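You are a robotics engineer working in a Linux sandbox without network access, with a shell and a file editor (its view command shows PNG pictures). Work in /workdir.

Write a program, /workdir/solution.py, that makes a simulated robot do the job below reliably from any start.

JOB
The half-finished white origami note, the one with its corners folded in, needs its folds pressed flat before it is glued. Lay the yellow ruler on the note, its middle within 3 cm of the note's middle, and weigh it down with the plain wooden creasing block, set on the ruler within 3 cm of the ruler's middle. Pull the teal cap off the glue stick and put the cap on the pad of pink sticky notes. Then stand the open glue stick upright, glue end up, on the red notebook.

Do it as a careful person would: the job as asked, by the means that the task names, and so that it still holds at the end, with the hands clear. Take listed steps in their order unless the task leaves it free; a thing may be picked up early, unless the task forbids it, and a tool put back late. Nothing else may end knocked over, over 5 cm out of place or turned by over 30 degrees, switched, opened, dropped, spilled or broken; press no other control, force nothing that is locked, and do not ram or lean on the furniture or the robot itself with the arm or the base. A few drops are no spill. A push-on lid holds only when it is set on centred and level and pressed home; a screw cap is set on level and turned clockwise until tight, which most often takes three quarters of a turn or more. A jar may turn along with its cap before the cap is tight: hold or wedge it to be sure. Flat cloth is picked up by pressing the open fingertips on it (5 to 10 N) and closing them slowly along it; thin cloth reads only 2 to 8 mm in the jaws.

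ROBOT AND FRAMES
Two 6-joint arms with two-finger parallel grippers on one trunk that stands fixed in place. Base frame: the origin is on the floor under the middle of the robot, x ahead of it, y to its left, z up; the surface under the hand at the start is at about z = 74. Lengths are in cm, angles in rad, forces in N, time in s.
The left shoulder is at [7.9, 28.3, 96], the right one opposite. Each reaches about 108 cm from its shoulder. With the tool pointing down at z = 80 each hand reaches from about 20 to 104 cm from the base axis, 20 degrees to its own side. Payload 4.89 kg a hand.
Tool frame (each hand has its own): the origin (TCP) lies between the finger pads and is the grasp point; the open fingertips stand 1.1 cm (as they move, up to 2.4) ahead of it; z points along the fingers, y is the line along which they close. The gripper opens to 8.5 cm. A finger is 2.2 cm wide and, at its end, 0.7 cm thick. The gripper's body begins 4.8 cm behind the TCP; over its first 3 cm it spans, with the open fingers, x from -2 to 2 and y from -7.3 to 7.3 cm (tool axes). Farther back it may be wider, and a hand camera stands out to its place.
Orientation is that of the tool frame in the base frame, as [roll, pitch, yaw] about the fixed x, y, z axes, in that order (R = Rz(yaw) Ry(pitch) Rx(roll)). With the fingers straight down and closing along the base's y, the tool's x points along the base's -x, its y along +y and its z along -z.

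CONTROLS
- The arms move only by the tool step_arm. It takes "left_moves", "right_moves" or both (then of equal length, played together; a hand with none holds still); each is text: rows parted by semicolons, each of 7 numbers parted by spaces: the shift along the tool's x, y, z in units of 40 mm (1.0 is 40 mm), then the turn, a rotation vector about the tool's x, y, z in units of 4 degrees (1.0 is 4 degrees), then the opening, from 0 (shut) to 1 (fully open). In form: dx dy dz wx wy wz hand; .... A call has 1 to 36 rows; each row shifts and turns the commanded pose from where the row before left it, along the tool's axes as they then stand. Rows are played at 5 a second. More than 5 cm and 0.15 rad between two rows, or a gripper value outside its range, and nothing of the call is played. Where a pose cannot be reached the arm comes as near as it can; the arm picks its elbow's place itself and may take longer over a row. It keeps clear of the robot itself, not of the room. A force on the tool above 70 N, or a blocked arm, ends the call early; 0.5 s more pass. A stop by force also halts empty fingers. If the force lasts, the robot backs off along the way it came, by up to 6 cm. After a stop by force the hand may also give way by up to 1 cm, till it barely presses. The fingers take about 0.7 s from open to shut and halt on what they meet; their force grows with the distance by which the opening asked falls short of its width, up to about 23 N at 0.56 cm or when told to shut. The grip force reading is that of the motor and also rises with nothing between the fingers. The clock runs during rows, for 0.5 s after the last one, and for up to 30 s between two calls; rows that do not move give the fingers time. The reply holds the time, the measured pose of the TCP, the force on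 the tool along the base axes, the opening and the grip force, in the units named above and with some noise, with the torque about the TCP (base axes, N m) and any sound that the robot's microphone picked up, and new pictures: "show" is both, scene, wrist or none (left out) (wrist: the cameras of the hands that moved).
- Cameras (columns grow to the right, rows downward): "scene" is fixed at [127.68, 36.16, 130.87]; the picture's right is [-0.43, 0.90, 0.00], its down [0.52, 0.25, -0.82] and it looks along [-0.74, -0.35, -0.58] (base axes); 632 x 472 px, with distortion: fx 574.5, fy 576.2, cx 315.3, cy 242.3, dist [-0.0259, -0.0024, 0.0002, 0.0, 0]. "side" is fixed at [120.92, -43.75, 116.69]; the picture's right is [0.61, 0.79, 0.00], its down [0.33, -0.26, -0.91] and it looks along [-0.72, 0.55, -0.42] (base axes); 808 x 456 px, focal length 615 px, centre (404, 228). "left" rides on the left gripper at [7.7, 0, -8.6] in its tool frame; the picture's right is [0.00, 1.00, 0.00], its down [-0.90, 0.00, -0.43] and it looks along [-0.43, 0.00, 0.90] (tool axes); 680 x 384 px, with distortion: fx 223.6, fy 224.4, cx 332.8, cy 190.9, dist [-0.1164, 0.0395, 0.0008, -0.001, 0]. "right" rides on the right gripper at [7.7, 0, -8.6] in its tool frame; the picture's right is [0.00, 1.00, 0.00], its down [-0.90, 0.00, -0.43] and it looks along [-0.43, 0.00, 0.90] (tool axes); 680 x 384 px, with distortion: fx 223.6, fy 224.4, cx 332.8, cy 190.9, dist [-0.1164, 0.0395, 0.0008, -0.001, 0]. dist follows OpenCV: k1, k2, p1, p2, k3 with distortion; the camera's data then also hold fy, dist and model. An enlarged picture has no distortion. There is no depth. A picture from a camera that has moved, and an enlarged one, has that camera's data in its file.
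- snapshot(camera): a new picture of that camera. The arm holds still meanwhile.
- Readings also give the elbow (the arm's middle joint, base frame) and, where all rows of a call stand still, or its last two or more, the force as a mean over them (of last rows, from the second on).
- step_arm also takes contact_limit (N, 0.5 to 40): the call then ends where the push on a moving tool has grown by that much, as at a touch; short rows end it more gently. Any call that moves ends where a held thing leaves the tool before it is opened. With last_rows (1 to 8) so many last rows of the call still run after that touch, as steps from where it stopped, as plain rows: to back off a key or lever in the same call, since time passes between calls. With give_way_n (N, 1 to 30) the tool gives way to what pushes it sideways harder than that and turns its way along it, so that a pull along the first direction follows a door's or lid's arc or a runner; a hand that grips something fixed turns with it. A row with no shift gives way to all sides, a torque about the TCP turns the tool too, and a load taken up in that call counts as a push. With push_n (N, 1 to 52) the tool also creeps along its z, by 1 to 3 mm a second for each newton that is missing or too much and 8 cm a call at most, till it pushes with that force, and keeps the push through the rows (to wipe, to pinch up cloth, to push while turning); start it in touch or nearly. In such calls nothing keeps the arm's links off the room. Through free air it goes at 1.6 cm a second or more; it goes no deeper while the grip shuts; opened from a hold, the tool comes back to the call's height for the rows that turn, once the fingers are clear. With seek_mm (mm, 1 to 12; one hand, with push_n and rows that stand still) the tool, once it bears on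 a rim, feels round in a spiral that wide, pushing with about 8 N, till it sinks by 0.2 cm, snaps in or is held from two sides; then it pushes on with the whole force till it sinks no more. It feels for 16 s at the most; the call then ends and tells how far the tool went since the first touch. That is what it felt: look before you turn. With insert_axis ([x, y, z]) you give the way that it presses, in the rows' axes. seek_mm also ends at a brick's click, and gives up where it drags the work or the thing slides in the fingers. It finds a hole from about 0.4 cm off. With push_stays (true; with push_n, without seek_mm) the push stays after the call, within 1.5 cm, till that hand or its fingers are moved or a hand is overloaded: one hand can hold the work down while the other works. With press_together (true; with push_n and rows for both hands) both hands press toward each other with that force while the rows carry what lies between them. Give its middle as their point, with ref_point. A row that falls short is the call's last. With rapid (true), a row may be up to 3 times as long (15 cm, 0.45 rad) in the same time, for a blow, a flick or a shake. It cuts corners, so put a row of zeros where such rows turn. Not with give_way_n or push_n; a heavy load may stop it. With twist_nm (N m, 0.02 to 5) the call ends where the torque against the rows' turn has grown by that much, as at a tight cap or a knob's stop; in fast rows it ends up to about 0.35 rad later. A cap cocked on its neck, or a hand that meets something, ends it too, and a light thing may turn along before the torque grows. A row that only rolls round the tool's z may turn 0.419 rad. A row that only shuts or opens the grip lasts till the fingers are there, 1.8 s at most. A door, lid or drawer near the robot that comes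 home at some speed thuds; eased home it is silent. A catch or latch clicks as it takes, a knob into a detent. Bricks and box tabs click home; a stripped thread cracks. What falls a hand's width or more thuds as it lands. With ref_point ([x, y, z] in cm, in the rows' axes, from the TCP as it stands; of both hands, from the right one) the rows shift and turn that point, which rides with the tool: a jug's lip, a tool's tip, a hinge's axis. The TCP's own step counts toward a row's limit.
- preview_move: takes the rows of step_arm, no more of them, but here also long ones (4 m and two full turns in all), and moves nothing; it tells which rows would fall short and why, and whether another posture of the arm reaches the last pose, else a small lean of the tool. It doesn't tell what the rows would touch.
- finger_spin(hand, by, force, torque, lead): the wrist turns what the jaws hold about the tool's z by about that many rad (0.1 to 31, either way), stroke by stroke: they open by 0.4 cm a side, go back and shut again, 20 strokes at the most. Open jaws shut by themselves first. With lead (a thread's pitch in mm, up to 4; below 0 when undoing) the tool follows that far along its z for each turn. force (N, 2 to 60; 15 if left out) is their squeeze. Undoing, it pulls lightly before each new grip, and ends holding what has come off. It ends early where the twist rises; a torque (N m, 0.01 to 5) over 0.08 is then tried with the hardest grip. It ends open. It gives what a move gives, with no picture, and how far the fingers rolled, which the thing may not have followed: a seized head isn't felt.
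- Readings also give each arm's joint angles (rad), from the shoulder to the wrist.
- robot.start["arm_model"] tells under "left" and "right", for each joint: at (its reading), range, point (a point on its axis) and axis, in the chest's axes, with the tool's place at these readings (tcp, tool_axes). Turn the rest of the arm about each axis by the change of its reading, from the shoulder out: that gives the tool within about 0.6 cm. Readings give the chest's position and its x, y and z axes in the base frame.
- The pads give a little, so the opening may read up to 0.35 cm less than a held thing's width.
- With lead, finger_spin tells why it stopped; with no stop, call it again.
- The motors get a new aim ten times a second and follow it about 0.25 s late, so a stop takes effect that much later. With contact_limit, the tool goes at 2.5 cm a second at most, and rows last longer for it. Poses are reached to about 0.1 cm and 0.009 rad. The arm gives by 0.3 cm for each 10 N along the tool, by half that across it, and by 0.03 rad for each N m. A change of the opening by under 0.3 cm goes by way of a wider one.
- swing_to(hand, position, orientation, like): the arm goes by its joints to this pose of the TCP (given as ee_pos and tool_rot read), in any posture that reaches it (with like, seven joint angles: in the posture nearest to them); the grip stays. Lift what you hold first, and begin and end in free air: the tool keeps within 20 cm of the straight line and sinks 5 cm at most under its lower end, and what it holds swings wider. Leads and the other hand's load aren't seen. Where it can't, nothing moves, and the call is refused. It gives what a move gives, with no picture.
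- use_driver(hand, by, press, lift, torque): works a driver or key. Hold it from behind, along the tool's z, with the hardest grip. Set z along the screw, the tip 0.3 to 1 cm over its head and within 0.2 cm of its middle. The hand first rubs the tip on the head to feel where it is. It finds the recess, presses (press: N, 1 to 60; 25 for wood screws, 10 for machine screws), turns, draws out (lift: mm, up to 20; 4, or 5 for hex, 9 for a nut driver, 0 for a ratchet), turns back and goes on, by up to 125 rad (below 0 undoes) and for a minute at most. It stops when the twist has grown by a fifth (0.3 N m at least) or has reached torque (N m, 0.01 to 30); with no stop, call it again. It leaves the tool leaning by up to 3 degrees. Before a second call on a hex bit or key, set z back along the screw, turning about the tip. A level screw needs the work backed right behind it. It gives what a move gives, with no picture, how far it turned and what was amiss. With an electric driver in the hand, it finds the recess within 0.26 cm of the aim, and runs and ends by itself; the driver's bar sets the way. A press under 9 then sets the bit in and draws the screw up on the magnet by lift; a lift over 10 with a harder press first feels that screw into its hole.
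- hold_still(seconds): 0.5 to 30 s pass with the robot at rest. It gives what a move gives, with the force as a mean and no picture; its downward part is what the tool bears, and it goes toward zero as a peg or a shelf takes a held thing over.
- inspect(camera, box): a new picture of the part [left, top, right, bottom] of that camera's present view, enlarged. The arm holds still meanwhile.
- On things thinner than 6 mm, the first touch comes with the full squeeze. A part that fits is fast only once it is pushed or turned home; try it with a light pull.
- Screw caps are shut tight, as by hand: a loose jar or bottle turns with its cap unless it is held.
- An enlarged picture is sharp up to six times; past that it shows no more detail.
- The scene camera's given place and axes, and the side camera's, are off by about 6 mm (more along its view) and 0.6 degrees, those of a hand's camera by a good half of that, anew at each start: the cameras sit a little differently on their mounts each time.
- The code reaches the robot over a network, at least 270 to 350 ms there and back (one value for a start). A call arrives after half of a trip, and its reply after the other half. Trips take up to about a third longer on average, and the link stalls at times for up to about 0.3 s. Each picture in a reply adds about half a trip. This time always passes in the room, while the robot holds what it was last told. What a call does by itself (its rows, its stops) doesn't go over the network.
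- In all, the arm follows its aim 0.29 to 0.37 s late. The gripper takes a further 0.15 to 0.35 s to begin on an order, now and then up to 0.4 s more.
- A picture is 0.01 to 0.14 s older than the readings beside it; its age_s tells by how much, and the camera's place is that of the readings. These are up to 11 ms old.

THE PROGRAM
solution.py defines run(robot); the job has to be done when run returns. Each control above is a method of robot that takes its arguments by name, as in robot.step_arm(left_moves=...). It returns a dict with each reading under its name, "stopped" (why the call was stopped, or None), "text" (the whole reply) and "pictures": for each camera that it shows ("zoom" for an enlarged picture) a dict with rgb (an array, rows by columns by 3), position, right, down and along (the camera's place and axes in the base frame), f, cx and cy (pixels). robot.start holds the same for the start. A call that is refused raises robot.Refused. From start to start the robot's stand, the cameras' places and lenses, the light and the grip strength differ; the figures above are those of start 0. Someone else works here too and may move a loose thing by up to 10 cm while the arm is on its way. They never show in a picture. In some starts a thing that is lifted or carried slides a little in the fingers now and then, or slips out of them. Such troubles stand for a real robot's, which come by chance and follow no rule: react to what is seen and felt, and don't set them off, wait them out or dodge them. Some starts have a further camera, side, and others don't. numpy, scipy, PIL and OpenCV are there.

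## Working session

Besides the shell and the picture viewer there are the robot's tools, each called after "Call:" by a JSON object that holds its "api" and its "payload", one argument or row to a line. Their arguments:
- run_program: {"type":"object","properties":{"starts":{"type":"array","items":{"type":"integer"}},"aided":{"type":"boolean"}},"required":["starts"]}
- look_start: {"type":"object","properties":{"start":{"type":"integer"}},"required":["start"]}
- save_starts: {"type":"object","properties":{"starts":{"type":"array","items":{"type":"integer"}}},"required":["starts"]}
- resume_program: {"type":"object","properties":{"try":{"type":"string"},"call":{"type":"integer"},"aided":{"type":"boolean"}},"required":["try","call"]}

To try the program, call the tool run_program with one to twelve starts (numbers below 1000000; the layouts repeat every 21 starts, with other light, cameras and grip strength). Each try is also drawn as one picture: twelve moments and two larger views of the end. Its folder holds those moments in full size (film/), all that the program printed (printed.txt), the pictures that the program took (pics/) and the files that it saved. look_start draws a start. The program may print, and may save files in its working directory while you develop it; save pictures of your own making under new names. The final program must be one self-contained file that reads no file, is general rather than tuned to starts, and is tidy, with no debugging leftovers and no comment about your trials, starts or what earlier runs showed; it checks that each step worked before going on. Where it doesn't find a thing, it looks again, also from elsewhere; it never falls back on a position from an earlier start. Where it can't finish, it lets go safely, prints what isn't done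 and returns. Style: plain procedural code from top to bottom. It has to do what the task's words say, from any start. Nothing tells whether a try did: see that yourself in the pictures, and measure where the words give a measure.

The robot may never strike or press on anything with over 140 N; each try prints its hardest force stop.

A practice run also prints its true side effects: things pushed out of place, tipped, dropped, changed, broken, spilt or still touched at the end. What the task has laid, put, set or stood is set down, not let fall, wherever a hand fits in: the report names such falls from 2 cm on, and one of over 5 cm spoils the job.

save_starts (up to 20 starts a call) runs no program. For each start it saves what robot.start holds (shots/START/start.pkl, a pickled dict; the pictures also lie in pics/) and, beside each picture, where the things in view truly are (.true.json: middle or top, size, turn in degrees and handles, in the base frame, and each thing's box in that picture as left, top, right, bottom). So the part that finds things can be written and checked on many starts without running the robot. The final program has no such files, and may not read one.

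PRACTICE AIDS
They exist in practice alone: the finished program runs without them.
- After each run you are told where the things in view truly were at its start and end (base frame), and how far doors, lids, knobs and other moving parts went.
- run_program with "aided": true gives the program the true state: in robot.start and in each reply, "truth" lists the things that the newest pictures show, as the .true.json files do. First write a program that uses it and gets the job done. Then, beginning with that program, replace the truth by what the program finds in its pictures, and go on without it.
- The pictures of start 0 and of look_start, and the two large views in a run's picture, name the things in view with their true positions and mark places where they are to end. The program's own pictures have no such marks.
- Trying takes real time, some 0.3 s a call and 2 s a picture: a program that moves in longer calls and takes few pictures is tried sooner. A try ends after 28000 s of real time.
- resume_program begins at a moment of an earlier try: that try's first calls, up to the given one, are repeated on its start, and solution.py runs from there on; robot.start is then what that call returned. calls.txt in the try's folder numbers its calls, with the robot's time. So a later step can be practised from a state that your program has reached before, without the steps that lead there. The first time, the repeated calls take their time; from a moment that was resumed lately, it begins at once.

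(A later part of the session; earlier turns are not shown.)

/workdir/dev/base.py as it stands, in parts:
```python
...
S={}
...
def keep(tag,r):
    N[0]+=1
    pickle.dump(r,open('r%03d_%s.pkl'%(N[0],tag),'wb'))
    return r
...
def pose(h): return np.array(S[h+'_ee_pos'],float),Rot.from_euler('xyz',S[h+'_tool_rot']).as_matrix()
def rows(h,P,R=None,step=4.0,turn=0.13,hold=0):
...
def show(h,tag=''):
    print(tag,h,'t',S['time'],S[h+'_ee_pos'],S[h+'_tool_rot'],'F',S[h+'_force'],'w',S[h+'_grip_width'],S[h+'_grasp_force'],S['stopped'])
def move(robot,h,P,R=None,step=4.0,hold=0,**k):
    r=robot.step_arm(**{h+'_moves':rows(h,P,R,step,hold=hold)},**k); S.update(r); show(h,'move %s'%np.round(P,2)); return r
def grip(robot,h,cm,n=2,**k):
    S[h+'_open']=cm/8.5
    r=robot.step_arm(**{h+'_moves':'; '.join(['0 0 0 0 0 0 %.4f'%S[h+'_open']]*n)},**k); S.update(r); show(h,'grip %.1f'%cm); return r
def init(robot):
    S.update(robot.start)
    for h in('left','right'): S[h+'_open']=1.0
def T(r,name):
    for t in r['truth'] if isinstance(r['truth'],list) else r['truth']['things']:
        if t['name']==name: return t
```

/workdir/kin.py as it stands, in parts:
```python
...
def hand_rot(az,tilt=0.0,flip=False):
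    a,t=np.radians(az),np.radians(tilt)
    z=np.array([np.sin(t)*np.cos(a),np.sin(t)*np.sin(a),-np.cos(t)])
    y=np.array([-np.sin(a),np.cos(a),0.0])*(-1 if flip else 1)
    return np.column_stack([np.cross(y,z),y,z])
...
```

```bash
cd /workdir; ls runs/002_start0 runs/002_start0/*/ | head -100; cut -c1-260 runs/002_start0/printed.txt
```

```text
runs/002_start0:
calls.txt
film
film.png
pics
printed.txt
r001_geo1.pkl
r002_geo2.pkl
r003_r_hi.pkl
r004_r_lo.pkl
r005_r_grip.pkl
r006_r_lift.pkl
r007_r_over.pkl
r008_r_down.pkl
r009_r_up.pkl
r010_b_hi.pkl
r011_b_grip.pkl
r012_b_over.pkl
r013_b_down.pkl
r014_b_up.pkl
solution.py

runs/002_start0/film/:
00_0s.png
01_13s.png
02_20s.png
03_33s.png
04_45s.png
05_56s.png
06_58s.png
07_69s.png
08_78s.png
09_87s.png
10_92s.png
11_97s.png

runs/002_start0/pics/:
000_left.json
000_left.png
000_right.json
000_right.png
000_scene.json
000_scene.png
000_side.json
000_side.png
005_side.json
005_side.png
007_side.json
007_side.png
033_right.json
033_right.png
036_right.json
036_right.png
041_right.json
041_right.png
041_scene.json
041_scene.png
042_right.json
042_right.png
042_scene.json
042_scene.png
044_right.json
044_right.png
044_scene.json
044_scene.png
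045_right.json
045_right.png
045_scene.json
045_scene.png
047_right.json
047_right.png
047_scene.json
047_scene.png
049_right.json
049_right.png
049_scene.json
049_scene.png
051_right.json
051_right.png
051_scene.json
051_scene.png
053_right.json
053_right.png
053_scene.json
053_scene.png
054_right.json
054_right.png
054_scene.json
054_scene.png
056_right.json
056_right.png
056_scene.json
056_scene.png
[{'name': 'ruler', 'centre': [60.5, 18.9, 74.1], 'size': [31.2, 3.4, 0.3], 'yaw': -90.0, 'tilt': 0, 'foot_top_z': [74.0, 74.3]}, {'name': 'folded note', 'centre': [77.1, -22.0, 74.4], 'corners': [[89.4, -31.0, 74.1], [75.3, -6.9, 74.1], [70.5, -9.7, 74.0], [70
move [ 60  48 102] left t 1.7 [59.69, 47.79, 101.99] [-3.14, 0.003, -3.141] F [-0.3, -0.1, -0.3] w 8.53 0.1 None
move [ 85 -15  92] right t 4.2 [84.97, -14.92, 92.01] [3.14, 0.002, -2.236] F [0.0, -0.2, 0.1] w 8.52 0.1 None
grip 2.5 right t 6.4 [84.97, -14.9, 91.99] [3.14, 0.002, -2.236] F [-0.4, 0.2, -0.6] w 2.54 0.1 None
move [ 85 -15  92] right t 10.4 [85.11, -15.16, 92.02] [3.138, 0.002, -0.661] F [0.5, 0.2, 0.7] w 2.54 0.2 None
move [66 -3 80] right t 13.2 [66.05, -2.78, 79.8] [-3.138, -0.005, -1.571] F [0.4, -0.6, 0.2] w 2.54 0.0 None
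grip 8.5 right t 15.4 [66.05, -2.77, 79.8] [-3.14, -0.005, -1.571] F [0.8, -0.1, 1.3] w 8.54 0.0 None
move [66.  -3.  77.2] right t 16.5 [65.93, -2.94, 77.17] [3.142, -0.005, -1.571] F [-0.7, 0.6, 0.4] w 8.54 0.1 None
move [66.  -3.  74.5] right t 20.1 [66.01, -3.24, 75.09] [3.142, -0.005, -1.569] F [0.9, 2.3, 0.6] w 8.54 0.1 stopped in row 14 (right hand): the force on the tool changed by as much as was asked; the commanded pose now lies on the row's line, as far along as 
time: 20.1
left_ee_pos: [59.72, 47.76, 101.96]
left_tool_rot: [-3.141, 0.0, -3.141]
left_force: [-0.6, 0.7, 0.3]
left_wrist_torque: [0.01, 0.01, -0.01]
left_grip_width: 8.53
left_grasp_force: 0.1
left_joint angles: [-0.358, 0.119, 0.0, 1.765, 1.883, 1.571, -0.358]
left_elbow: [10.94, 43.13, 138.24]
right_ee_pos: [66.01, -3.24, 75.09]
right_tool_rot: [3.142, -0.005, -1.569]
right_force: [0.9, 2.3, 0.6]
right_wrist_torque: [0.02, 0.01, -0.01]
right_grip_width: 8.54
right_grasp_force: 0.1
right_joint angles: [0.386, 0.812, 0.0, 1.482, 2.292, 1.574, -1.185]
right_elbow: [34.2, -29.68, 125.21]
right joints allow a turn about the tool's z of: [4.189, -1.745]
chest position: [0.0, 0.01, 95.99]
chest axes: [[1.0, 0.0, 0.0], [0.0, 1.0, 0.0], [0.0, 0.0, 1.0]]
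stopped in row 14 (right hand): the force on the tool changed by as much as was asked; the commanded pose now lies on the row's line, as far along as the tool got
move [66 -3 78] right t 21.3 [66.09, -3.07, 77.85] [-3.14, -0.005, -1.571] F [-0.1, -0.1, 0.1] w 8.54 0.1 None
grip 5.0 right t 23.1 [66.11, -3.08, 77.88] [-3.14, -0.005, -1.571] F [0.3, -0.9, -0.1] w 5.02 0.1 None
move [66.  -3.  77.2] right t 24.2 [66.06, -2.91, 77.17] [-3.14, -0.005, -1.571] F [0.9, 0.5, -0.2] w 5.02 0.1 None
move [66.  -3.  74.5] right t 26.8 [65.85, -2.9, 76.09] [3.142, -0.005, -1.571] F [-0.7, 0.7, 0.4] w 5.02 0.4 stopped in row 9 (right hand): the force on the tool changed by as much as was asked; the commanded pose now lies on the row's line, as far along as t
time: 26.8
left_ee_pos: [59.72, 47.76, 101.96]
left_tool_rot: [-3.141, 0.0, -3.141]
left_force: [-0.7, 0.2, 0.2]
left_wrist_torque: [0.0, -0.01, -0.03]
left_grip_width: 8.53
left_grasp_force: 0.1
left_joint angles: [-0.358, 0.119, 0.0, 1.765, 1.883, 1.571, -0.358]
left_elbow: [10.94, 43.13, 138.24]
right_ee_pos: [65.85, -2.9, 76.09]
right_tool_rot: [3.142, -0.005, -1.571]
right_force: [-0.7, 0.7, 0.4]
right_wrist_torque: [0.04, 0.02, 0.02]
right_grip_width: 5.02
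right_grasp_force: 0.4
right_joint angles: [0.391, 0.798, 0.0, 1.478, 2.274, 1.574, -1.18]
right_elbow: [33.95, -29.96, 125.88]
right joints allow a turn about the tool's z of: [4.189, -1.745]
chest position: [0.0, 0.01, 95.99]
chest axes: [[1.0, 0.0, 0.0], [0.0, 1.0, 0.0], [0.0, 0.0, 1.0]]
stopped in row 9 (right hand): the force on the tool changed by as much as was asked; the commanded pose now lies on the row's line, as far along as the tool got
move [66 -3 78] right t 28.0 [65.91, -3.1, 78.05] [-3.14, -0.005, -1.571] F [0.9, 0.0, 0.4] w 5.02 0.1 None
grip 3.4 right t 29.7 [65.91, -3.09, 78.05] [-3.14, -0.005, -1.571] F [-0.6, 0.2, 0.1] w 3.44 0.1 None
move [66.  -3.  77.2] right t 30.9 [66.09, -3.01, 77.2] [3.142, -0.005, -1.571] F [0.3, 0.4, -0.5] w 3.44 0.1 None
move [66.  -3.  74.5] right t 33.2 [66.04, -3.03, 76.3] [3.142, -0.005, -1.571] F [0.0, -0.6, 1.3] w 3.44 0.2 stopped in row 8 (right hand): the force on the tool changed by as much as was asked; the commanded pose now lies on the row's line, as far along as t
time: 33.2
left_ee_pos: [59.72, 47.76, 101.96]
left_tool_rot: [-3.141, 0.0, -3.141]
left_force: [0.4, 0.2, 0.4]
left_wrist_torque: [0.0, 0.05, 0.0]
left_grip_width: 8.53
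left_grasp_force: 0.1
left_joint angles: [-0.358, 0.119, 0.0, 1.765, 1.883, 1.571, -0.358]
left_elbow: [10.94, 43.13, 138.24]
right_ee_pos: [66.04, -3.03, 76.3]
right_tool_rot: [3.142, -0.005, -1.571]
right_force: [0.0, -0.6, 1.3]
right_wrist_torque: [-0.01, 0.05, 0.01]
right_grip_width: 3.44
right_grasp_force: 0.2
right_joint angles: [0.389, 0.796, 0.0, 1.475, 2.269, 1.576, -1.183]
right_elbow: [33.88, -29.5, 125.76]
right joints allow a turn about the tool's z of: [4.189, -1.745]
chest position: [0.0, 0.01, 95.99]
chest axes: [[1.0, 0.0, 0.0], [0.0, 1.0, 0.0], [0.0, 0.0, 1.0]]
stopped in row 8 (right hand): the force on the tool changed by as much as was asked; the commanded pose now lies on the row's line, as far along as the tool got
move [66 -3 78] right t 34.4 [65.98, -2.85, 78.02] [-3.14, -0.005, -1.571] F [-1.0, -0.5, 0.2] w 3.44 0.0 None
grip 0.0 right t 36.3 [65.99, -2.86, 78.04] [-3.14, -0.005, -1.571] F [-0.6, 0.4, 0.2] w 0.0 16.6 None
move [66.  -3.  77.2] right t 37.5 [66.03, -2.94, 77.07] [-3.14, -0.005, -1.571] F [0.0, 0.1, -0.2] w 0.0 17.1 None
move [66.  -3.  74.5] right t 39.4 [66.01, -3.06, 76.38] [-3.14, -0.005, -1.571] F [1.2, 0.4, 1.0] w 0.0 17.0 stopped in row 6 (right hand): the force on the tool changed by as much as was asked; the commanded pose now lies on the row's line, as far along as t
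time: 39.4
left_ee_pos: [59.72, 47.76, 101.96]
left_tool_rot: [-3.141, 0.0, -3.141]
left_force: [0.0, -0.1, 0.3]
left_wrist_torque: [0.0, 0.02, 0.03]
left_grip_width: 8.53
left_grasp_force: 0.0
left_joint angles: [-0.358, 0.119, 0.0, 1.765, 1.883, 1.571, -0.358]
left_elbow: [10.94, 43.13, 138.24]
right_ee_pos: [66.01, -3.06, 76.38]
right_tool_rot: [-3.14, -0.005, -1.571]
right_force: [1.2, 0.4, 1.0]
right_wrist_torque: [0.0, 0.0, -0.01]
right_grip_width: 0.0
right_grasp_force: 17.0
right_joint angles: [0.389, 0.794, 0.0, 1.477, 2.269, 1.576, -1.183]
right_elbow: [33.64, -29.87, 126.1]
right joints allow a turn about the tool's z of: [4.189, -1.745]
chest position: [0.0, 0.01, 95.99]
chest axes: [[1.0, 0.0, 0.0], [0.0, 1.0, 0.0], [0.0, 0.0, 1.0]]
stopped in row 6 (right hand): the force on the tool changed by as much as was asked; the commanded pose now lies on the row's line, as far along as the tool got
move [66 -3 78] right t 40.6 [66.15, -3.1, 77.85] [-3.14, -0.005, -1.571] F [0.2, -0.5, 0.1] w 0.0 16.7 None
grip 8.5 right t 42.9 [66.14, -3.07, 77.87] [-3.14, -0.005, -1.571] F [-0.5, 0.4, 0.7] w 8.54 0.1 None
move [60.5 18.9 92. ] right t 45.3 [60.39, 18.83, 92.24] [-3.141, 0.002, -1.571] F [-0.4, -0.3, -0.5] w 8.54 0.1 None
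grip 5.0 right t 47.7 [60.4, 18.81, 92.24] [-3.141, 0.004, -1.571] F [-0.7, 0.6, -0.9] w 5.0 0.1 None
move [60.5 18.9 80. ] right t 49.5 [60.3, 19.15, 80.17] [-3.141, 0.004, -1.571] F [0.9, -0.1, -0.4] w 5.0 0.2 None
move [60.5 18.9 77.2] right t 51.1 [60.7, 18.8, 76.99] [3.14, 0.004, -1.571] F [-0.5, -0.2, 0.6] w 5.0 0.0 None
move [60.5 18.9 75.5] right t 53.0 [60.62, 18.74, 76.38] [3.14, 0.004, -1.571] F [-0.9, 0.3, 0.7] w 5.0 0.4 stopped in row 5 (right hand): the force on the tool changed by as much as was asked; the commanded pose now lies on the row's line, as far along as the
move [60.62 18.74 76.5 ] right t 54.1 [60.62, 18.74, 76.55] [-3.141, 0.004, -1.571] F [-1.1, 0.4, 0.8] w 5.0 0.1 None
grip 0.0 right t 56.3 [60.64, 18.77, 76.68] [-3.141, 0.004, -1.571] F [0.2, 0.2, 3.5] w 0.0 13.0 None
move [60.62 18.74 80.38] right t 57.9 [60.61, 18.66, 77.35] [3.14, 0.004, -1.571] F [0.1, 0.0, 0.6] w 0.0 18.6 stopped in row 3 (right hand): the held thing left the tool; the commanded pose is now the measured one
move [ 62.  -10.   80.5] right t 61.6 [62.05, -10.22, 80.46] [-3.142, 0.005, -1.571] F [0.0, -0.5, 0.0] w 0.0 18.8 None
move [ 77.1 -22.   80.5] right t 64.2 [77.09, -21.65, 80.45] [3.136, 0.002, -1.047] F [-1.1, -0.2, 0.6] w 0.0 18.7 None
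move [ 77.1 -22.   75.5] right t 68.6 [77.17, -22.19, 76.47] [3.138, 0.0, -1.049] F [0.4, 0.5, 0.9] w 0.0 19.1 stopped in row 16 (right hand): the force on the tool changed by as much as was asked; the commanded pose now lies on the row's line, as far along as
time: 68.6
left_ee_pos: [59.71, 47.77, 101.97]
left_tool_rot: [-3.141, 0.0, -3.141]
left_force: [-0.7, 0.4, 0.1]
left_wrist_torque: [0.01, 0.0, 0.01]
left_grip_width: 8.53
left_grasp_force: 0.1
left_joint angles: [-0.358, 0.119, 0.0, 1.765, 1.883, 1.571, -0.358]
left_elbow: [10.94, 43.13, 138.24]
right_ee_pos: [77.17, -22.19, 76.47]
right_tool_rot: [3.138, 0.0, -1.049]
right_force: [0.4, 0.5, 0.9]
right_wrist_torque: [0.0, 0.0, 0.0]
right_grip_width: 0.0
right_grasp_force: 19.1
right_joint angles: [0.091, 0.838, 0.0, 1.384, 2.218, 1.573, -2.004]
right_elbow: [37.37, -38.51, 124.34]
right joints allow a turn about the tool's z of: [5.061, -1.047]
chest position: [0.0, 0.01, 95.99]
chest axes: [[1.0, 0.0, 0.0], [0.0, 1.0, 0.0], [0.0, 0.0, 1.0]]
stopped in row 16 (right hand): the force on the tool changed by as much as was asked; the commanded pose now lies on the row's line, as far along as the tool got [{'name': 'ruler', 'centre': [59.7, 9.7, 74.1], 'size': [31.2, 3.4, 0.3], 'yaw': -90.0, 'tilt': 0
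grip 4.4 right t 70.9 [77.17, -22.18, 76.52] [3.138, 0.0, -1.049] F [-0.1, -0.4, -0.4] w 4.43 0.1 None
move [ 77.1 -22.   88. ] right t 73.4 [77.24, -21.98, 88.04] [3.138, -0.002, -1.049] F [-0.5, -0.5, 0.4] w 4.43 0.0 None
[{'name': 'ruler', 'centre': [59.7, 9.7, 74.1], 'size': [31.2, 3.4, 0.3], 'yaw': -90.0, 'tilt': 0, 'foot_top_z': [74.0, 74.3]}, {'name': 'folded note', 'centre': [78.9, -21.0, 74.4], 'corners': [[91.2, -30.0, 74.1], [77.2, -5.8, 74.1], [72.5, -8.6, 74.0], [71.
grip 6.5 right t 75.5 [77.22, -21.98, 88.04] [3.138, 0.0, -1.049] F [0.7, 0.2, -0.2] w 6.51 0.1 None
move [75.  2. 88.] right t 77.9 [74.7, 2.01, 87.71] [-3.141, -0.002, -1.566] F [0.7, -0.4, 0.3] w 6.51 0.1 None
move [75.  2. 77.] right t 80.4 [74.97, 2.16, 77.14] [-3.141, 0.0, -1.566] F [0.9, 0.7, -0.4] w 6.51 0.0 None
grip 0.0 right t 82.3 [75.0, 2.17, 77.21] [-3.141, 0.0, -1.566] F [0.2, 0.4, 1.6] w 3.08 23.0 None
move [75.  2. 81.] right t 84.4 [75.07, 1.85, 80.85] [-3.141, 0.0, -1.566] F [0.4, 0.0, -0.9] w 3.06 22.6 None
move [ 77.1 -22.   81. ] right t 87.4 [77.01, -22.03, 81.07] [3.14, -0.002, -1.052] F [0.4, 0.2, 0.0] w 3.06 22.7 None
move [ 77.1 -22.   76.5] right t 91.6 [77.23, -21.93, 77.37] [-3.136, -0.002, -1.051] F [1.5, -1.6, 0.7] w 3.06 22.5 stopped in row 16 (right hand): the force on the tool changed by as much as was asked; the commanded pose now lies on the row's line, as far al
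grip 5.0 right t 93.7 [77.19, -21.97, 77.37] [-3.136, -0.002, -1.053] F [-0.2, 0.5, -0.2] w 5.07 0.2 None
move [ 77.1 -22.   92. ] right t 96.7 [77.14, -21.88, 91.77] [-3.136, -0.002, -1.053] F [-1.0, 0.3, 0.1] w 5.07 0.1 None
[{'name': 'ruler', 'centre': [59.7, 9.7, 74.1], 'size': [31.2, 3.4, 0.3], 'yaw': -90.0, 'tilt': 0, 'foot_top_z': [74.0, 74.3]}, {'name': 'folded note', 'centre': [78.9, -21.0, 74.2], 'corners': [[91.2, -30.0, 74.1], [77.2, -5.8, 74.1], [72.5, -8.6, 74.1], [75.
```

View /workdir/runs/002_start0/film.png

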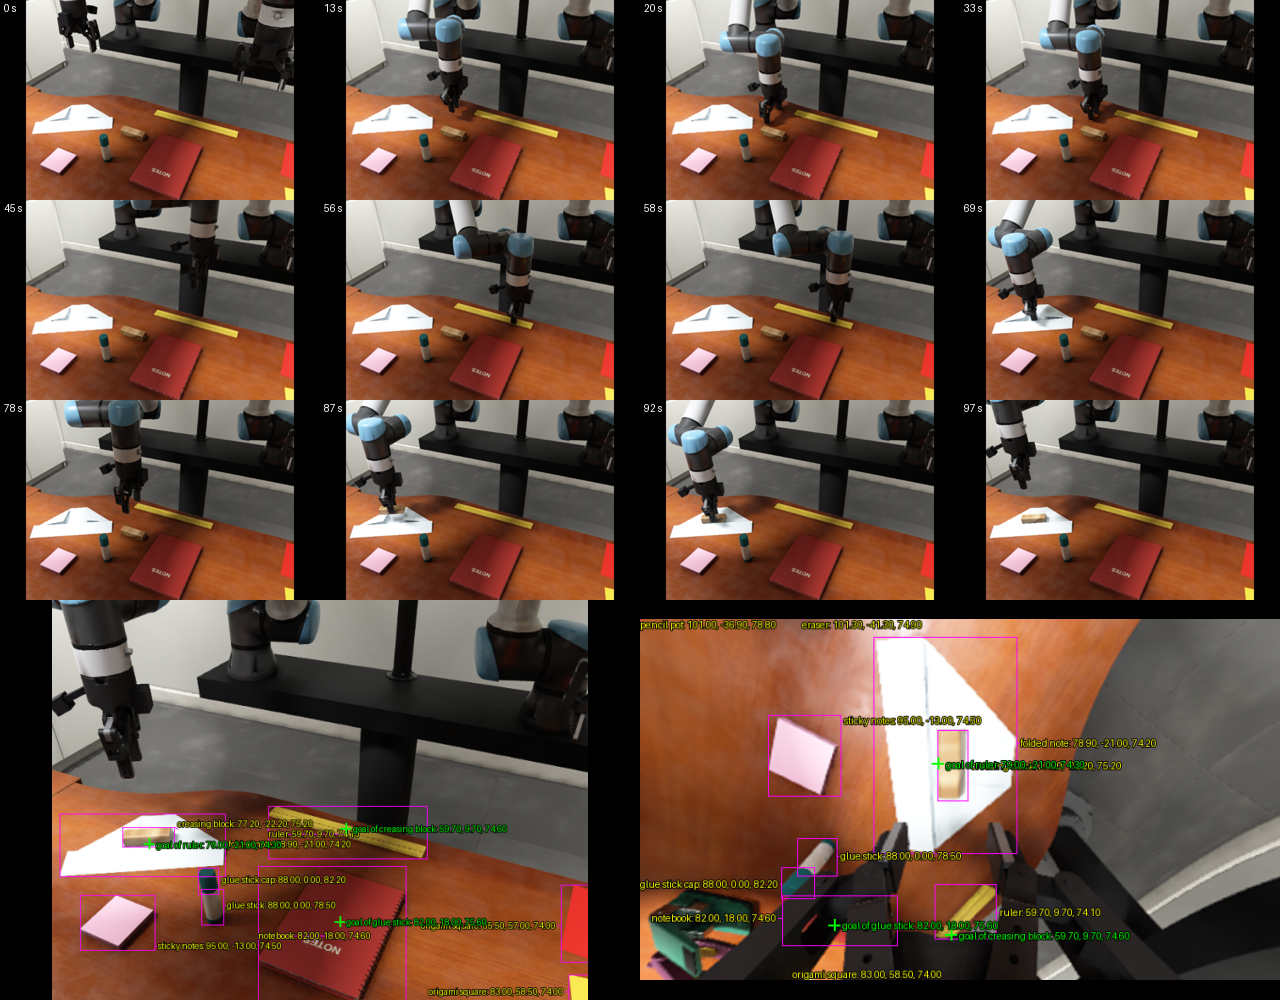

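```bash
cd /workdir/runs/002_start0; cat calls.txt | cut -c1-150 | head -8; python3 -c "
import pickle,glob
for f in sorted(glob.glob('r0*.pkl')):
    r=pickle.load(open(f,'rb'))
    print(f,list(r.keys()) if f[:4] in('r001',) else '',[(t['name'],t['centre'],t.get('corners','')) for t in r['truth'] if t['name'] in('ruler','folded note')])
"
python3 -c "
import cv2,numpy as np
ims=[cv2.imread('pics/%s_right.png'%n) for n in ('033','036','041','044','045','047')]
cv2.imwrite('/workdir/v.png',np.vstack([np.hstack(ims[i:i+2]) for i in (0,2,4)]))
ims=[cv2.imread('pics/%s_side.png'%n) for n in ('005','007')]
cv2.imwrite('/workdir/v2.png',np.vstack(ims))
"
```

```text
1 1.7 s step_arm
2 4.2 s step_arm
3 6.4 s step_arm
4 6.7 s snapshot
5 10.4 s step_arm
6 10.7 s snapshot
7 13.2 s step_arm
8 15.4 s step_arm
r001_geo1.pkl ['stopped', 'text', 'taken', 'truth', 'pictures'] [('ruler', [60.5, 18.9, 74.1], ''), ('folded note', [77.1, -22.0, 74.4], [[89.4, -31.0, 74.1], [75.3, -6.9, 74.1], [70.5, -9.7, 74.0], [70.0, -29.9, 74.1]])]
r002_geo2.pkl  [('ruler', [60.5, 18.9, 74.1], ''), ('folded note', [77.1, -22.0, 74.4], [[89.4, -31.0, 74.1], [75.3, -6.9, 74.1], [70.5, -9.7, 74.0], [70.0, -29.9, 74.1]])]
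r003_r_hi.pkl  [('ruler', [60.5, 18.9, 74.1], ''), ('folded note', [77.1, -22.0, 74.4], [[89.4, -31.0, 74.1], [75.3, -6.9, 74.1], [70.5, -9.7, 74.0], [70.0, -29.9, 74.1]])]
r004_r_lo.pkl  [('ruler', [58.6, 11.2, 74.1], ''), ('folded note', [77.1, -22.0, 74.4], [[89.4, -31.0, 74.1], [75.3, -6.9, 74.1], [70.5, -9.7, 74.0], [70.0, -29.9, 74.1]])]
r005_r_grip.pkl  [('ruler', [59.7, 9.7, 74.1], ''), ('folded note', [77.1, -22.0, 74.4], [[89.4, -31.0, 74.1], [75.3, -6.9, 74.1], [70.5, -9.7, 74.0], [70.0, -29.9, 74.1]])]
r006_r_lift.pkl  [('ruler', [59.7, 9.7, 74.1], ''), ('folded note', [77.1, -22.0, 74.4], [[89.4, -31.0, 74.1], [75.3, -6.9, 74.1], [70.5, -9.7, 74.0], [70.0, -29.9, 74.1]])]
r007_r_over.pkl  [('ruler', [59.7, 9.7, 74.1], ''), ('folded note', [77.1, -22.0, 74.4], [[89.4, -31.0, 74.1], [75.3, -6.9, 74.1], [70.5, -9.7, 74.0], [70.0, -29.9, 74.1]])]
r008_r_down.pkl  [('ruler', [59.7, 9.7, 74.1], ''), ('folded note', [77.1, -22.1, 74.3], [[89.4, -31.0, 74.1], [75.3, -6.9, 74.1], [70.5, -9.7, 74.0], [70.0, -30.0, 74.0]])]
r009_r_up.pkl  [('ruler', [59.7, 9.7, 74.1], ''), ('folded note', [78.9, -21.0, 74.4], [[91.2, -30.0, 74.1], [77.2, -5.8, 74.1], [72.5, -8.6, 74.0], [71.8, -28.8, 74.0]])]
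r010_b_hi.pkl  [('ruler', [59.7, 9.7, 74.1], ''), ('folded note', [78.9, -21.0, 74.4], [[91.2, -30.0, 74.1], [77.2, -5.8, 74.1], [72.5, -8.6, 74.0], [71.8, -28.8, 74.0]])]
r011_b_grip.pkl  [('ruler', [59.7, 9.7, 74.1], ''), ('folded note', [78.9, -21.0, 74.4], [[91.2, -30.0, 74.1], [77.2, -5.8, 74.1], [72.5, -8.6, 74.0], [71.8, -28.8, 74.0]])]
r012_b_over.pkl  [('ruler', [59.7, 9.7, 74.1], ''), ('folded note', [78.9, -21.0, 74.4], [[91.2, -30.0, 74.1], [77.2, -5.8, 74.1], [72.5, -8.6, 74.0], [71.8, -28.8, 74.0]])]
r013_b_down.pkl  [('ruler', [59.7, 9.7, 74.1], ''), ('folded note', [78.9, -21.0, 74.2], [[91.2, -30.0, 74.1], [77.2, -5.8, 74.1], [72.5, -8.6, 74.1], [77.9, -30.5, 74.1]])]
r014_b_up.pkl  [('ruler', [59.7, 9.7, 74.1], ''), ('folded note', [78.9, -21.0, 74.2], [[91.2, -30.0, 74.1], [77.2, -5.8, 74.1], [72.5, -8.6, 74.1], [75.5, -29.8, 74.2]])]
```

View /workdir/v.png

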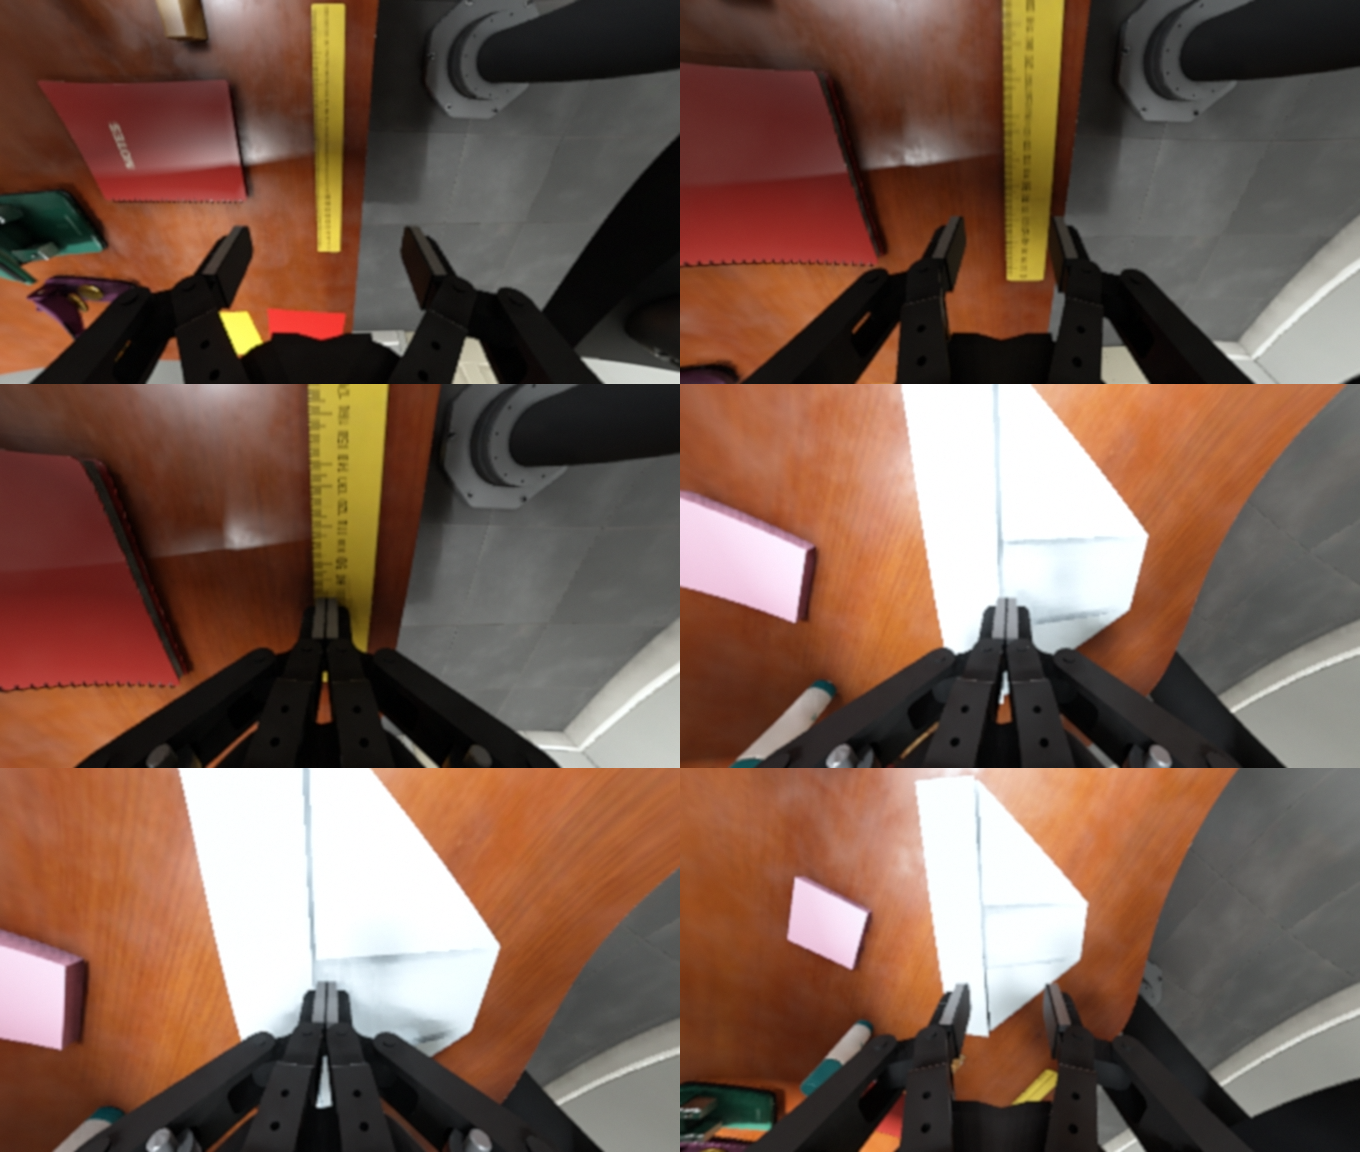

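View /workdir/v2.png

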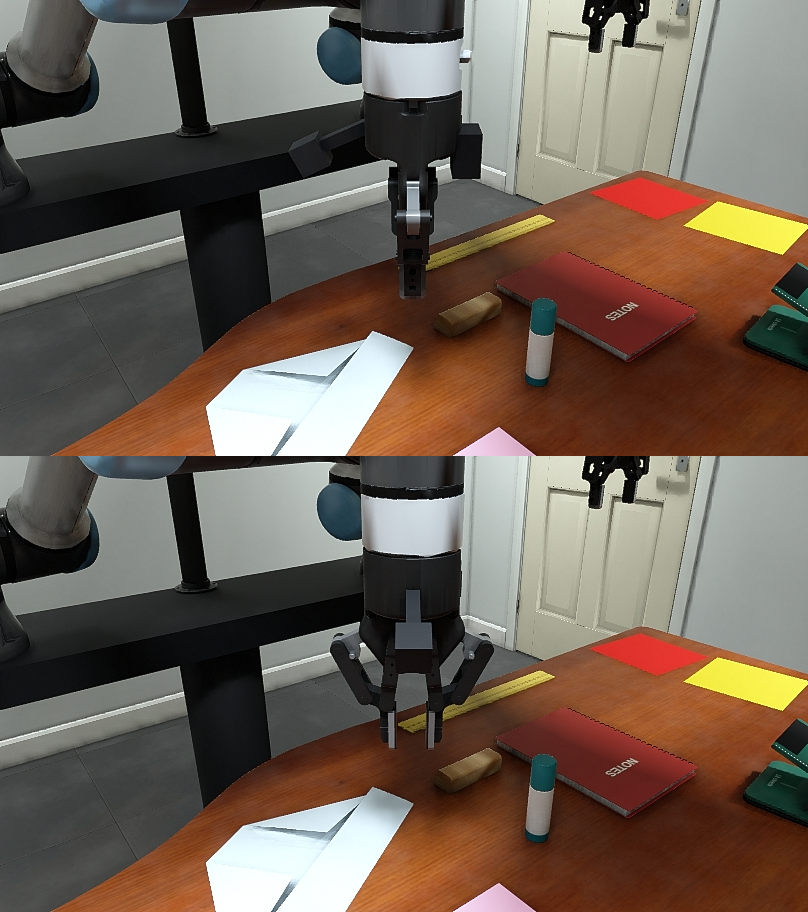

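```bash
cd /workdir; cat > cam.py <<'E'
import numpy as np
def project(c,P):
    d=np.asarray(P,float)-c['position']
    z=d@c['along'];x=d@c['right']/z;y=d@c['down']/z
    if c.get('dist') is not None:
        k1,k2,p1,p2,k3=c['dist'];r2=x*x+y*y;g=1+r2*(k1+r2*(k2+r2*k3))
        x,y=x*g+2*p1*x*y+p2*(r2+2*x*x),y*g+p1*(r2+2*y*y)+2*p2*x*y
    return np.stack([c['cx']+c['f']*x,c['cy']+c.get('fy',c['f'])*y],-1)
E
python3 -c "
import pickle,cv2,numpy as np
from cam import *
from scipy.spatial.transform import Rotation as Rot
out=[]
for f,p,e,ax in (('r001_geo1',[84.97,-14.9,91.99],[3.14,0.002,-2.236],0),('r002_geo2',[85.11,-15.16,92.02],[3.138,0.002,-0.661],1)):
    c=pickle.load(open('runs/002_start0/'+f+'.pkl','rb'))['pictures']['side']
    R=Rot.from_euler('xyz',e).as_matrix()
    u,v=np.meshgrid(np.arange(-11,11,1/40),np.arange(-18,4,1/40))
    P=np.array(p)+u[...,None]*R[:,ax]+v[...,None]*R[:,2]
    m=project(c,P).astype(np.float32)
    im=cv2.remap(c['rgb'][...,::-1],m[...,0],m[...,1],cv2.INTER_CUBIC)
    im=(255*(im/255.)**0.5).astype(np.uint8)
    for k in range(0,22,2):
        cv2.line(im,((k+1)*40,0),((k+1)*40,880),(0,255,0),1);cv2.putText(im,str(k-10),((k+1)*40,870),0,.5,(0,0,255))
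        cv2.line(im,(0,k*40),(880,k*40),(0,255,0),1);cv2.putText(im,str(k-18),(0,k*40),0,.5,(0,0,255))
    out.append(im)
cv2.imwrite('v.png',np.hstack(out))
"
```

```text
(no output)
```

View /workdir/v.png

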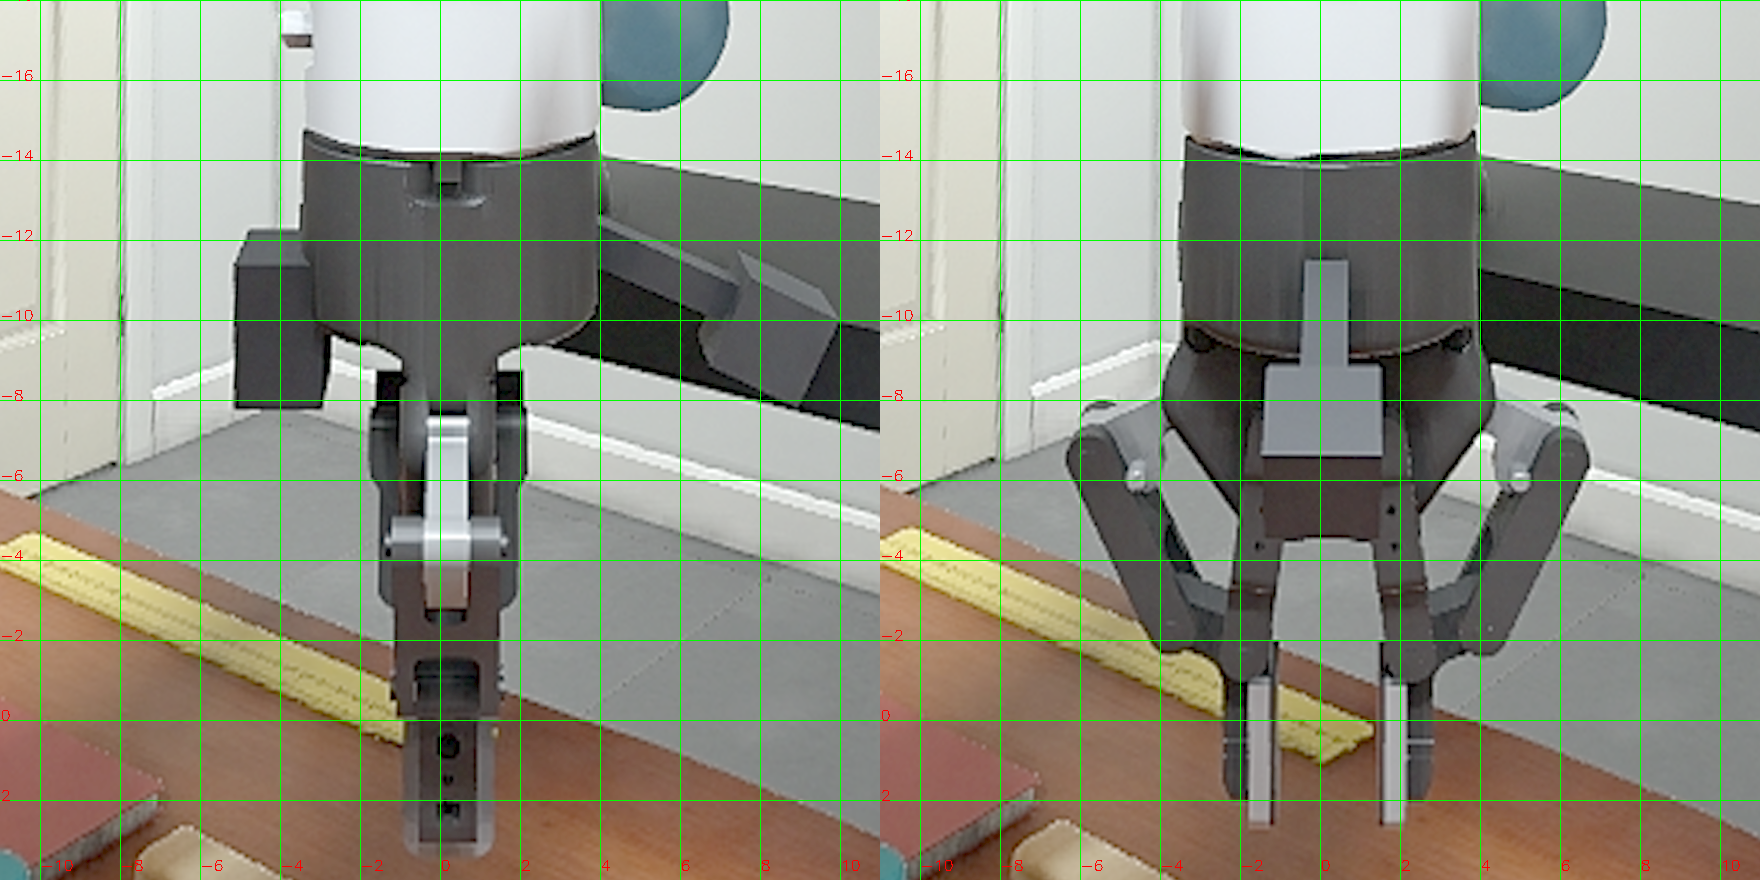

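```bash
cd /workdir; cat > dev/clear.py <<'E'
import sys; sys.path.insert(0,'/workdir')
from kin import *
from scipy.spatial import cKDTree
def box(x0,x1,y0,y1,z0,z1,s=0.25):
    g=np.meshgrid(*[np.linspace(a,b,max(2,int(abs(b-a)/s)+1)) for a,b in((x0,x1),(y0,y1),(z0,z1))]);return np.stack(g,-1).reshape(-1,3)
def link(xh,a,b,r):
    return np.vstack([box(-xh,xh,p[0]-r,p[0]+r,p[1]-r*.7,p[1]+r*.7) for p in np.linspace(a,b,14)])
def hand(w):
    h=w/2;tip=np.interp(w,[0,3.4,5,8.5],[2.38,2.3,2.09,1.1]);d=tip-2.35
    f=[box(-1.1,1.1,h,h+.75,tip-3.75,tip),box(-.8,.8,h,h+1.3,tip-3.75,tip-.6),link(1.35,(h+.75,-1+d),(h+.5,-3.4+d),.6),link(1.8,(h+.5,-3.4+d),(1.3,-8.2),.6),link(.6,(h+1,-1.8+d),(h+2.6,-2.6+d),.6),link(1.4,(h+2.6,-2.6+d),(5.9,-7.3),.65)]
    f=np.vstack(f);b=box(-3.75,3.75,-3.75,3.75,-24,-9.6,.5);b=b[np.hypot(b[:,0],b[:,1])<3.8]
    return np.vstack([f,f*[1,-1,1],b,box(-1.3,1.3,-3,3,-9.6,-6),box(-1.3,1.3,-2,2,-6,-4.8),box(-5.3,-3.1,-1.3,1.3,-12.1,-8.3),box(6.6,9.8,-1.4,1.4,-11.3,-8.1)])
def place(H,P,az,t,s): R=hand_rot(az,t);return H@R.T+np.array(P)-s*R[:,2]
HL=hand(2.3)
for tl,zl in((42,76.5),(45,76.5),(45,77.2)):
  A=cKDTree(place(HL,[0,0,zl],-90,tl,1.1))
  for tr in (25,35,42):
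    print(tl,zl,tr,[ (d,round(min(A.query(place(hand(w),[0,0,82.6+u],-90+d,tr,1.2))[0].min() for w in(2.3,5) for u in(0,2,4)),1)) for d in(180,150,120,90,60)])
E
python3 dev/clear.py
```

```text
42 76.5 25 [(180, np.float64(0.8)), (150, np.float64(0.0)), (120, np.float64(0.0)), (90, np.float64(0.0)), (60, np.float64(0.0))]
42 76.5 35 [(180, np.float64(0.9)), (150, np.float64(0.1)), (120, np.float64(0.0)), (90, np.float64(0.0)), (60, np.float64(0.0))]
42 76.5 42 [(180, np.float64(1.0)), (150, np.float64(0.2)), (120, np.float64(0.0)), (90, np.float64(0.0)), (60, np.float64(0.0))]
45 76.5 25 [(180, np.float64(1.1)), (150, np.float64(0.3)), (120, np.float64(0.0)), (90, np.float64(0.0)), (60, np.float64(0.0))]
45 76.5 35 [(180, np.float64(1.2)), (150, np.float64(0.4)), (120, np.float64(0.0)), (90, np.float64(0.0)), (60, np.float64(0.0))]
45 76.5 42 [(180, np.float64(1.3)), (150, np.float64(0.5)), (120, np.float64(0.0)), (90, np.float64(0.0)), (60, np.float64(0.0))]
45 77.2 25 [(180, np.float64(0.6)), (150, np.float64(0.0)), (120, np.float64(0.0)), (90, np.float64(0.0)), (60, np.float64(0.0))]
45 77.2 35 [(180, np.float64(0.7)), (150, np.float64(0.0)), (120, np.float64(0.0)), (90, np.float64(0.0)), (60, np.float64(0.0))]
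45 77.2 42 [(180, np.float64(0.8)), (150, np.float64(0.1)), (120, np.float64(0.0)), (90, np.float64(0.0)), (60, np.float64(0.0))]
```

```bash
cd /workdir; cat > dev/e2.py <<'E'
def C(r,n): return np.array(T(r,n)['centre'])
def tp(r,*names):
    for n in names:
        t=T(r,n); print('   ',n,t and {k:v for k,v in t.items() if k not in('name','box')})
def goto(robot,h,P,R=None,step=4.0,**k):
    move(robot,h,P,R,step)
    return move(robot,h,P,R,**k)
def run(robot):
    init(robot)
    r=robot.start
    ru=C(r,'ruler'); no=C(r,'folded note'); bl=C(r,'creasing block'); gs=C(r,'glue stick'); nb=C(r,'notebook')
    move(robot,'left',[60,48,102])
    keep('survey',move(robot,'right',[80,0,104],hand_rot(0),show='both'))
    z=keep('zoom',robot.inspect(camera='right',box=[170,60,510,252])); print({k:(v.shape if k=='rgb' else v) for k,v in z['pictures']['zoom'].items()})
    S['right_open']=5.6/8.5
    keep('r_hi',move(robot,'right',[ru[0],ru[1],90],hand_rot(90),show='wrist'))
    for i in range(4):
        r=keep('r_lo',goto(robot,'right',[ru[0],ru[1],79],hand_rot(90),show='both')); tp(r,'ruler')
        if np.linalg.norm(C(r,'ruler')-ru)<0.3: break
        ru=C(r,'ruler')
    move(robot,'right',[ru[0],ru[1],76.8],step=1)
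    r=move(robot,'right',[ru[0],ru[1],75.5],step=0.2,contact_limit=3)
    p,_=pose('right')
    move(robot,'right',p+[0,0,0.15])
    grip(robot,'right',4.2)
    r=keep('r_grip',grip(robot,'right',0,n=3,show='both')); tp(r,'ruler')
    r=keep('r_lift',move(robot,'right',p+[0,0,3.5],step=0.7,show='both')); tp(r,'ruler')
    r=keep('r_over',move(robot,'right',[no[0],no[1],80],hand_rot(120),step=2,show='both')); tp(r,'ruler','folded note'); no=C(r,'folded note')
    move(robot,'right',[no[0],no[1],78],step=1)
    r=keep('r_down',move(robot,'right',[no[0],no[1],75.5],step=0.2,contact_limit=3,show='both')); tp(r,'ruler','folded note')
    grip(robot,'right',4.0)
    r=keep('r_up',move(robot,'right',[no[0],no[1],90],step=1.5,show='both')); tp(r,'ruler','folded note')
    S['right_open']=6.5/8.5
    keep('b_hi',move(robot,'right',[bl[0],bl[1],89],hand_rot(90),show='wrist'))
    for i in range(4):
        r=keep('b_lo',goto(robot,'right',[bl[0],bl[1],81],hand_rot(90),show='both')); tp(r,'creasing block')
        if np.linalg.norm(C(r,'creasing block')-bl)<0.3: break
        bl=C(r,'creasing block')
    move(robot,'right',[bl[0],bl[1],77.0],step=1.5)
    keep('b_grip',grip(robot,'right',0,show='wrist'))
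    move(robot,'right',[bl[0],bl[1],80.5],step=1)
    r=keep('b_over',move(robot,'right',[no[0],no[1],80.5],hand_rot(120),step=2,show='both')); tp(r,'ruler'); ru=C(r,'ruler')
    goto(robot,'right',[ru[0],ru[1],79.5],hand_rot(T(r,'ruler')['yaw']+180))
    r=keep('b_down',move(robot,'right',[ru[0],ru[1],76.5],step=0.2,contact_limit=3,show='both'))
    grip(robot,'right',4.6)
    r=keep('b_up',move(robot,'right',[no[0],no[1],92],step=1.5,show='both')); tp(r,'ruler','folded note','creasing block')
    S['right_open']=1.0
    keep('survey2',move(robot,'right',[80,-22,100],hand_rot(20),show='wrist'))
    # glue stick
    RL=hand_rot(-45,45)
    keep('g_top',move(robot,'left',[gs[0]-3,gs[1]+3,96],hand_rot(-45,10),show='wrist'))
    for i in range(4):
        G=np.array([gs[0],gs[1],76.5])-1.1*RL[:,2]
        r=keep('g_pre',goto(robot,'left',G-7*RL[:,2],RL,show='both')); tp(r,'glue stick')
        if np.linalg.norm(C(r,'glue stick')-gs)<0.3: break
        gs=C(r,'glue stick')
    keep('g_at',goto(robot,'left',G,RL,step=1.5,show='both'))
    grip(robot,'left',3.6)
    r=keep('g_grip',grip(robot,'left',0,show='both')); tp(r,'glue stick')
    move(robot,'left',G+[0,0,0.8],step=0.4)
    RL=hand_rot(-90,45); W=np.array([79,0,0])
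    r=keep('g_work',goto(robot,'left',W+[0,0,77.3]-1.1*RL[:,2],RL,step=1.2,show='both')); tp(r,'glue stick','glue stick cap')
    RR=hand_rot(90,38); K=W+[0,0,83.4]-1.2*RR[:,2]
    S['right_open']=5.0/8.5
    move(robot,'right',K-10*RR[:,2]+[0,0,2],RR)
    keep('c_pre',goto(robot,'right',K-5*RR[:,2],RR,show='both'))
    print(robot.preview_move(right_moves=rows('right',K,RR,1.0))['text'])
    r=keep('c_at',goto(robot,'right',K,RR,step=1,show='both')); print(r['text'])
    keep('c_side',robot.snapshot(camera='side'))
    r=keep('c_grip',grip(robot,'right',0,show='both')); show('left'); tp(r,'glue stick','glue stick cap')
    for u in (0.3,0.6,0.9,1.3,2,3.6):
        p,_=pose('right')
        r=move(robot,'right',[K[0],K[1],K[2]+u],step=0.4); show('left')
    r=keep('c_off',robot.snapshot(camera='side')); tp(r,'glue stick','glue stick cap')
    keep('c_back',move(robot,'right',K+[0,-7,3.6],step=1.5,show='both'))
    pd=gs*0+nb+[13,-31,0]
    RR=hand_rot(20,38)
    Q=np.array([pd[0],pd[1],75+2.0])-1.2*RR[:,2]
    r=keep('c_over',goto(robot,'right',Q+[0,0,2],RR,step=2,show='both')); tp(r,'sticky notes','glue stick cap')
    r=keep('c_down',move(robot,'right',Q-[0,0,1],step=0.2,contact_limit=2,show='both')); tp(r,'glue stick cap')
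    grip(robot,'right',4.5)
    p,_=pose('right')
    r=keep('c_up',move(robot,'right',p-8*RR[:,2],step=1.5,show='both')); tp(r,'glue stick cap')
    move(robot,'right',[80,-25,98],hand_rot(20,10))
    RL=hand_rot(-30,45)
    p,_=pose('left'); move(robot,'left',p+[0,0,1.6],step=0.8)
    Q=np.array([nb[0],nb[1],77.8])-1.1*RL[:,2]
    keep('n_over',move(robot,'left',Q+[0,0,1.1],RL,step=1.5,show='both'))
    r=keep('n_down',move(robot,'left',Q-[0,0,1],step=0.2,contact_limit=2,show='both')); tp(r,'glue stick')
    grip(robot,'left',5)
    p,_=pose('left')
    r=keep('n_up',move(robot,'left',p-9*RL[:,2],step=1.5,show='both')); tp(r,'glue stick')
    keep('end',move(robot,'left',[70,25,100],hand_rot(-20,10),show='both'))
E
cat dev/base.py dev/e2.py > solution.py
```

```text
(no output)
```

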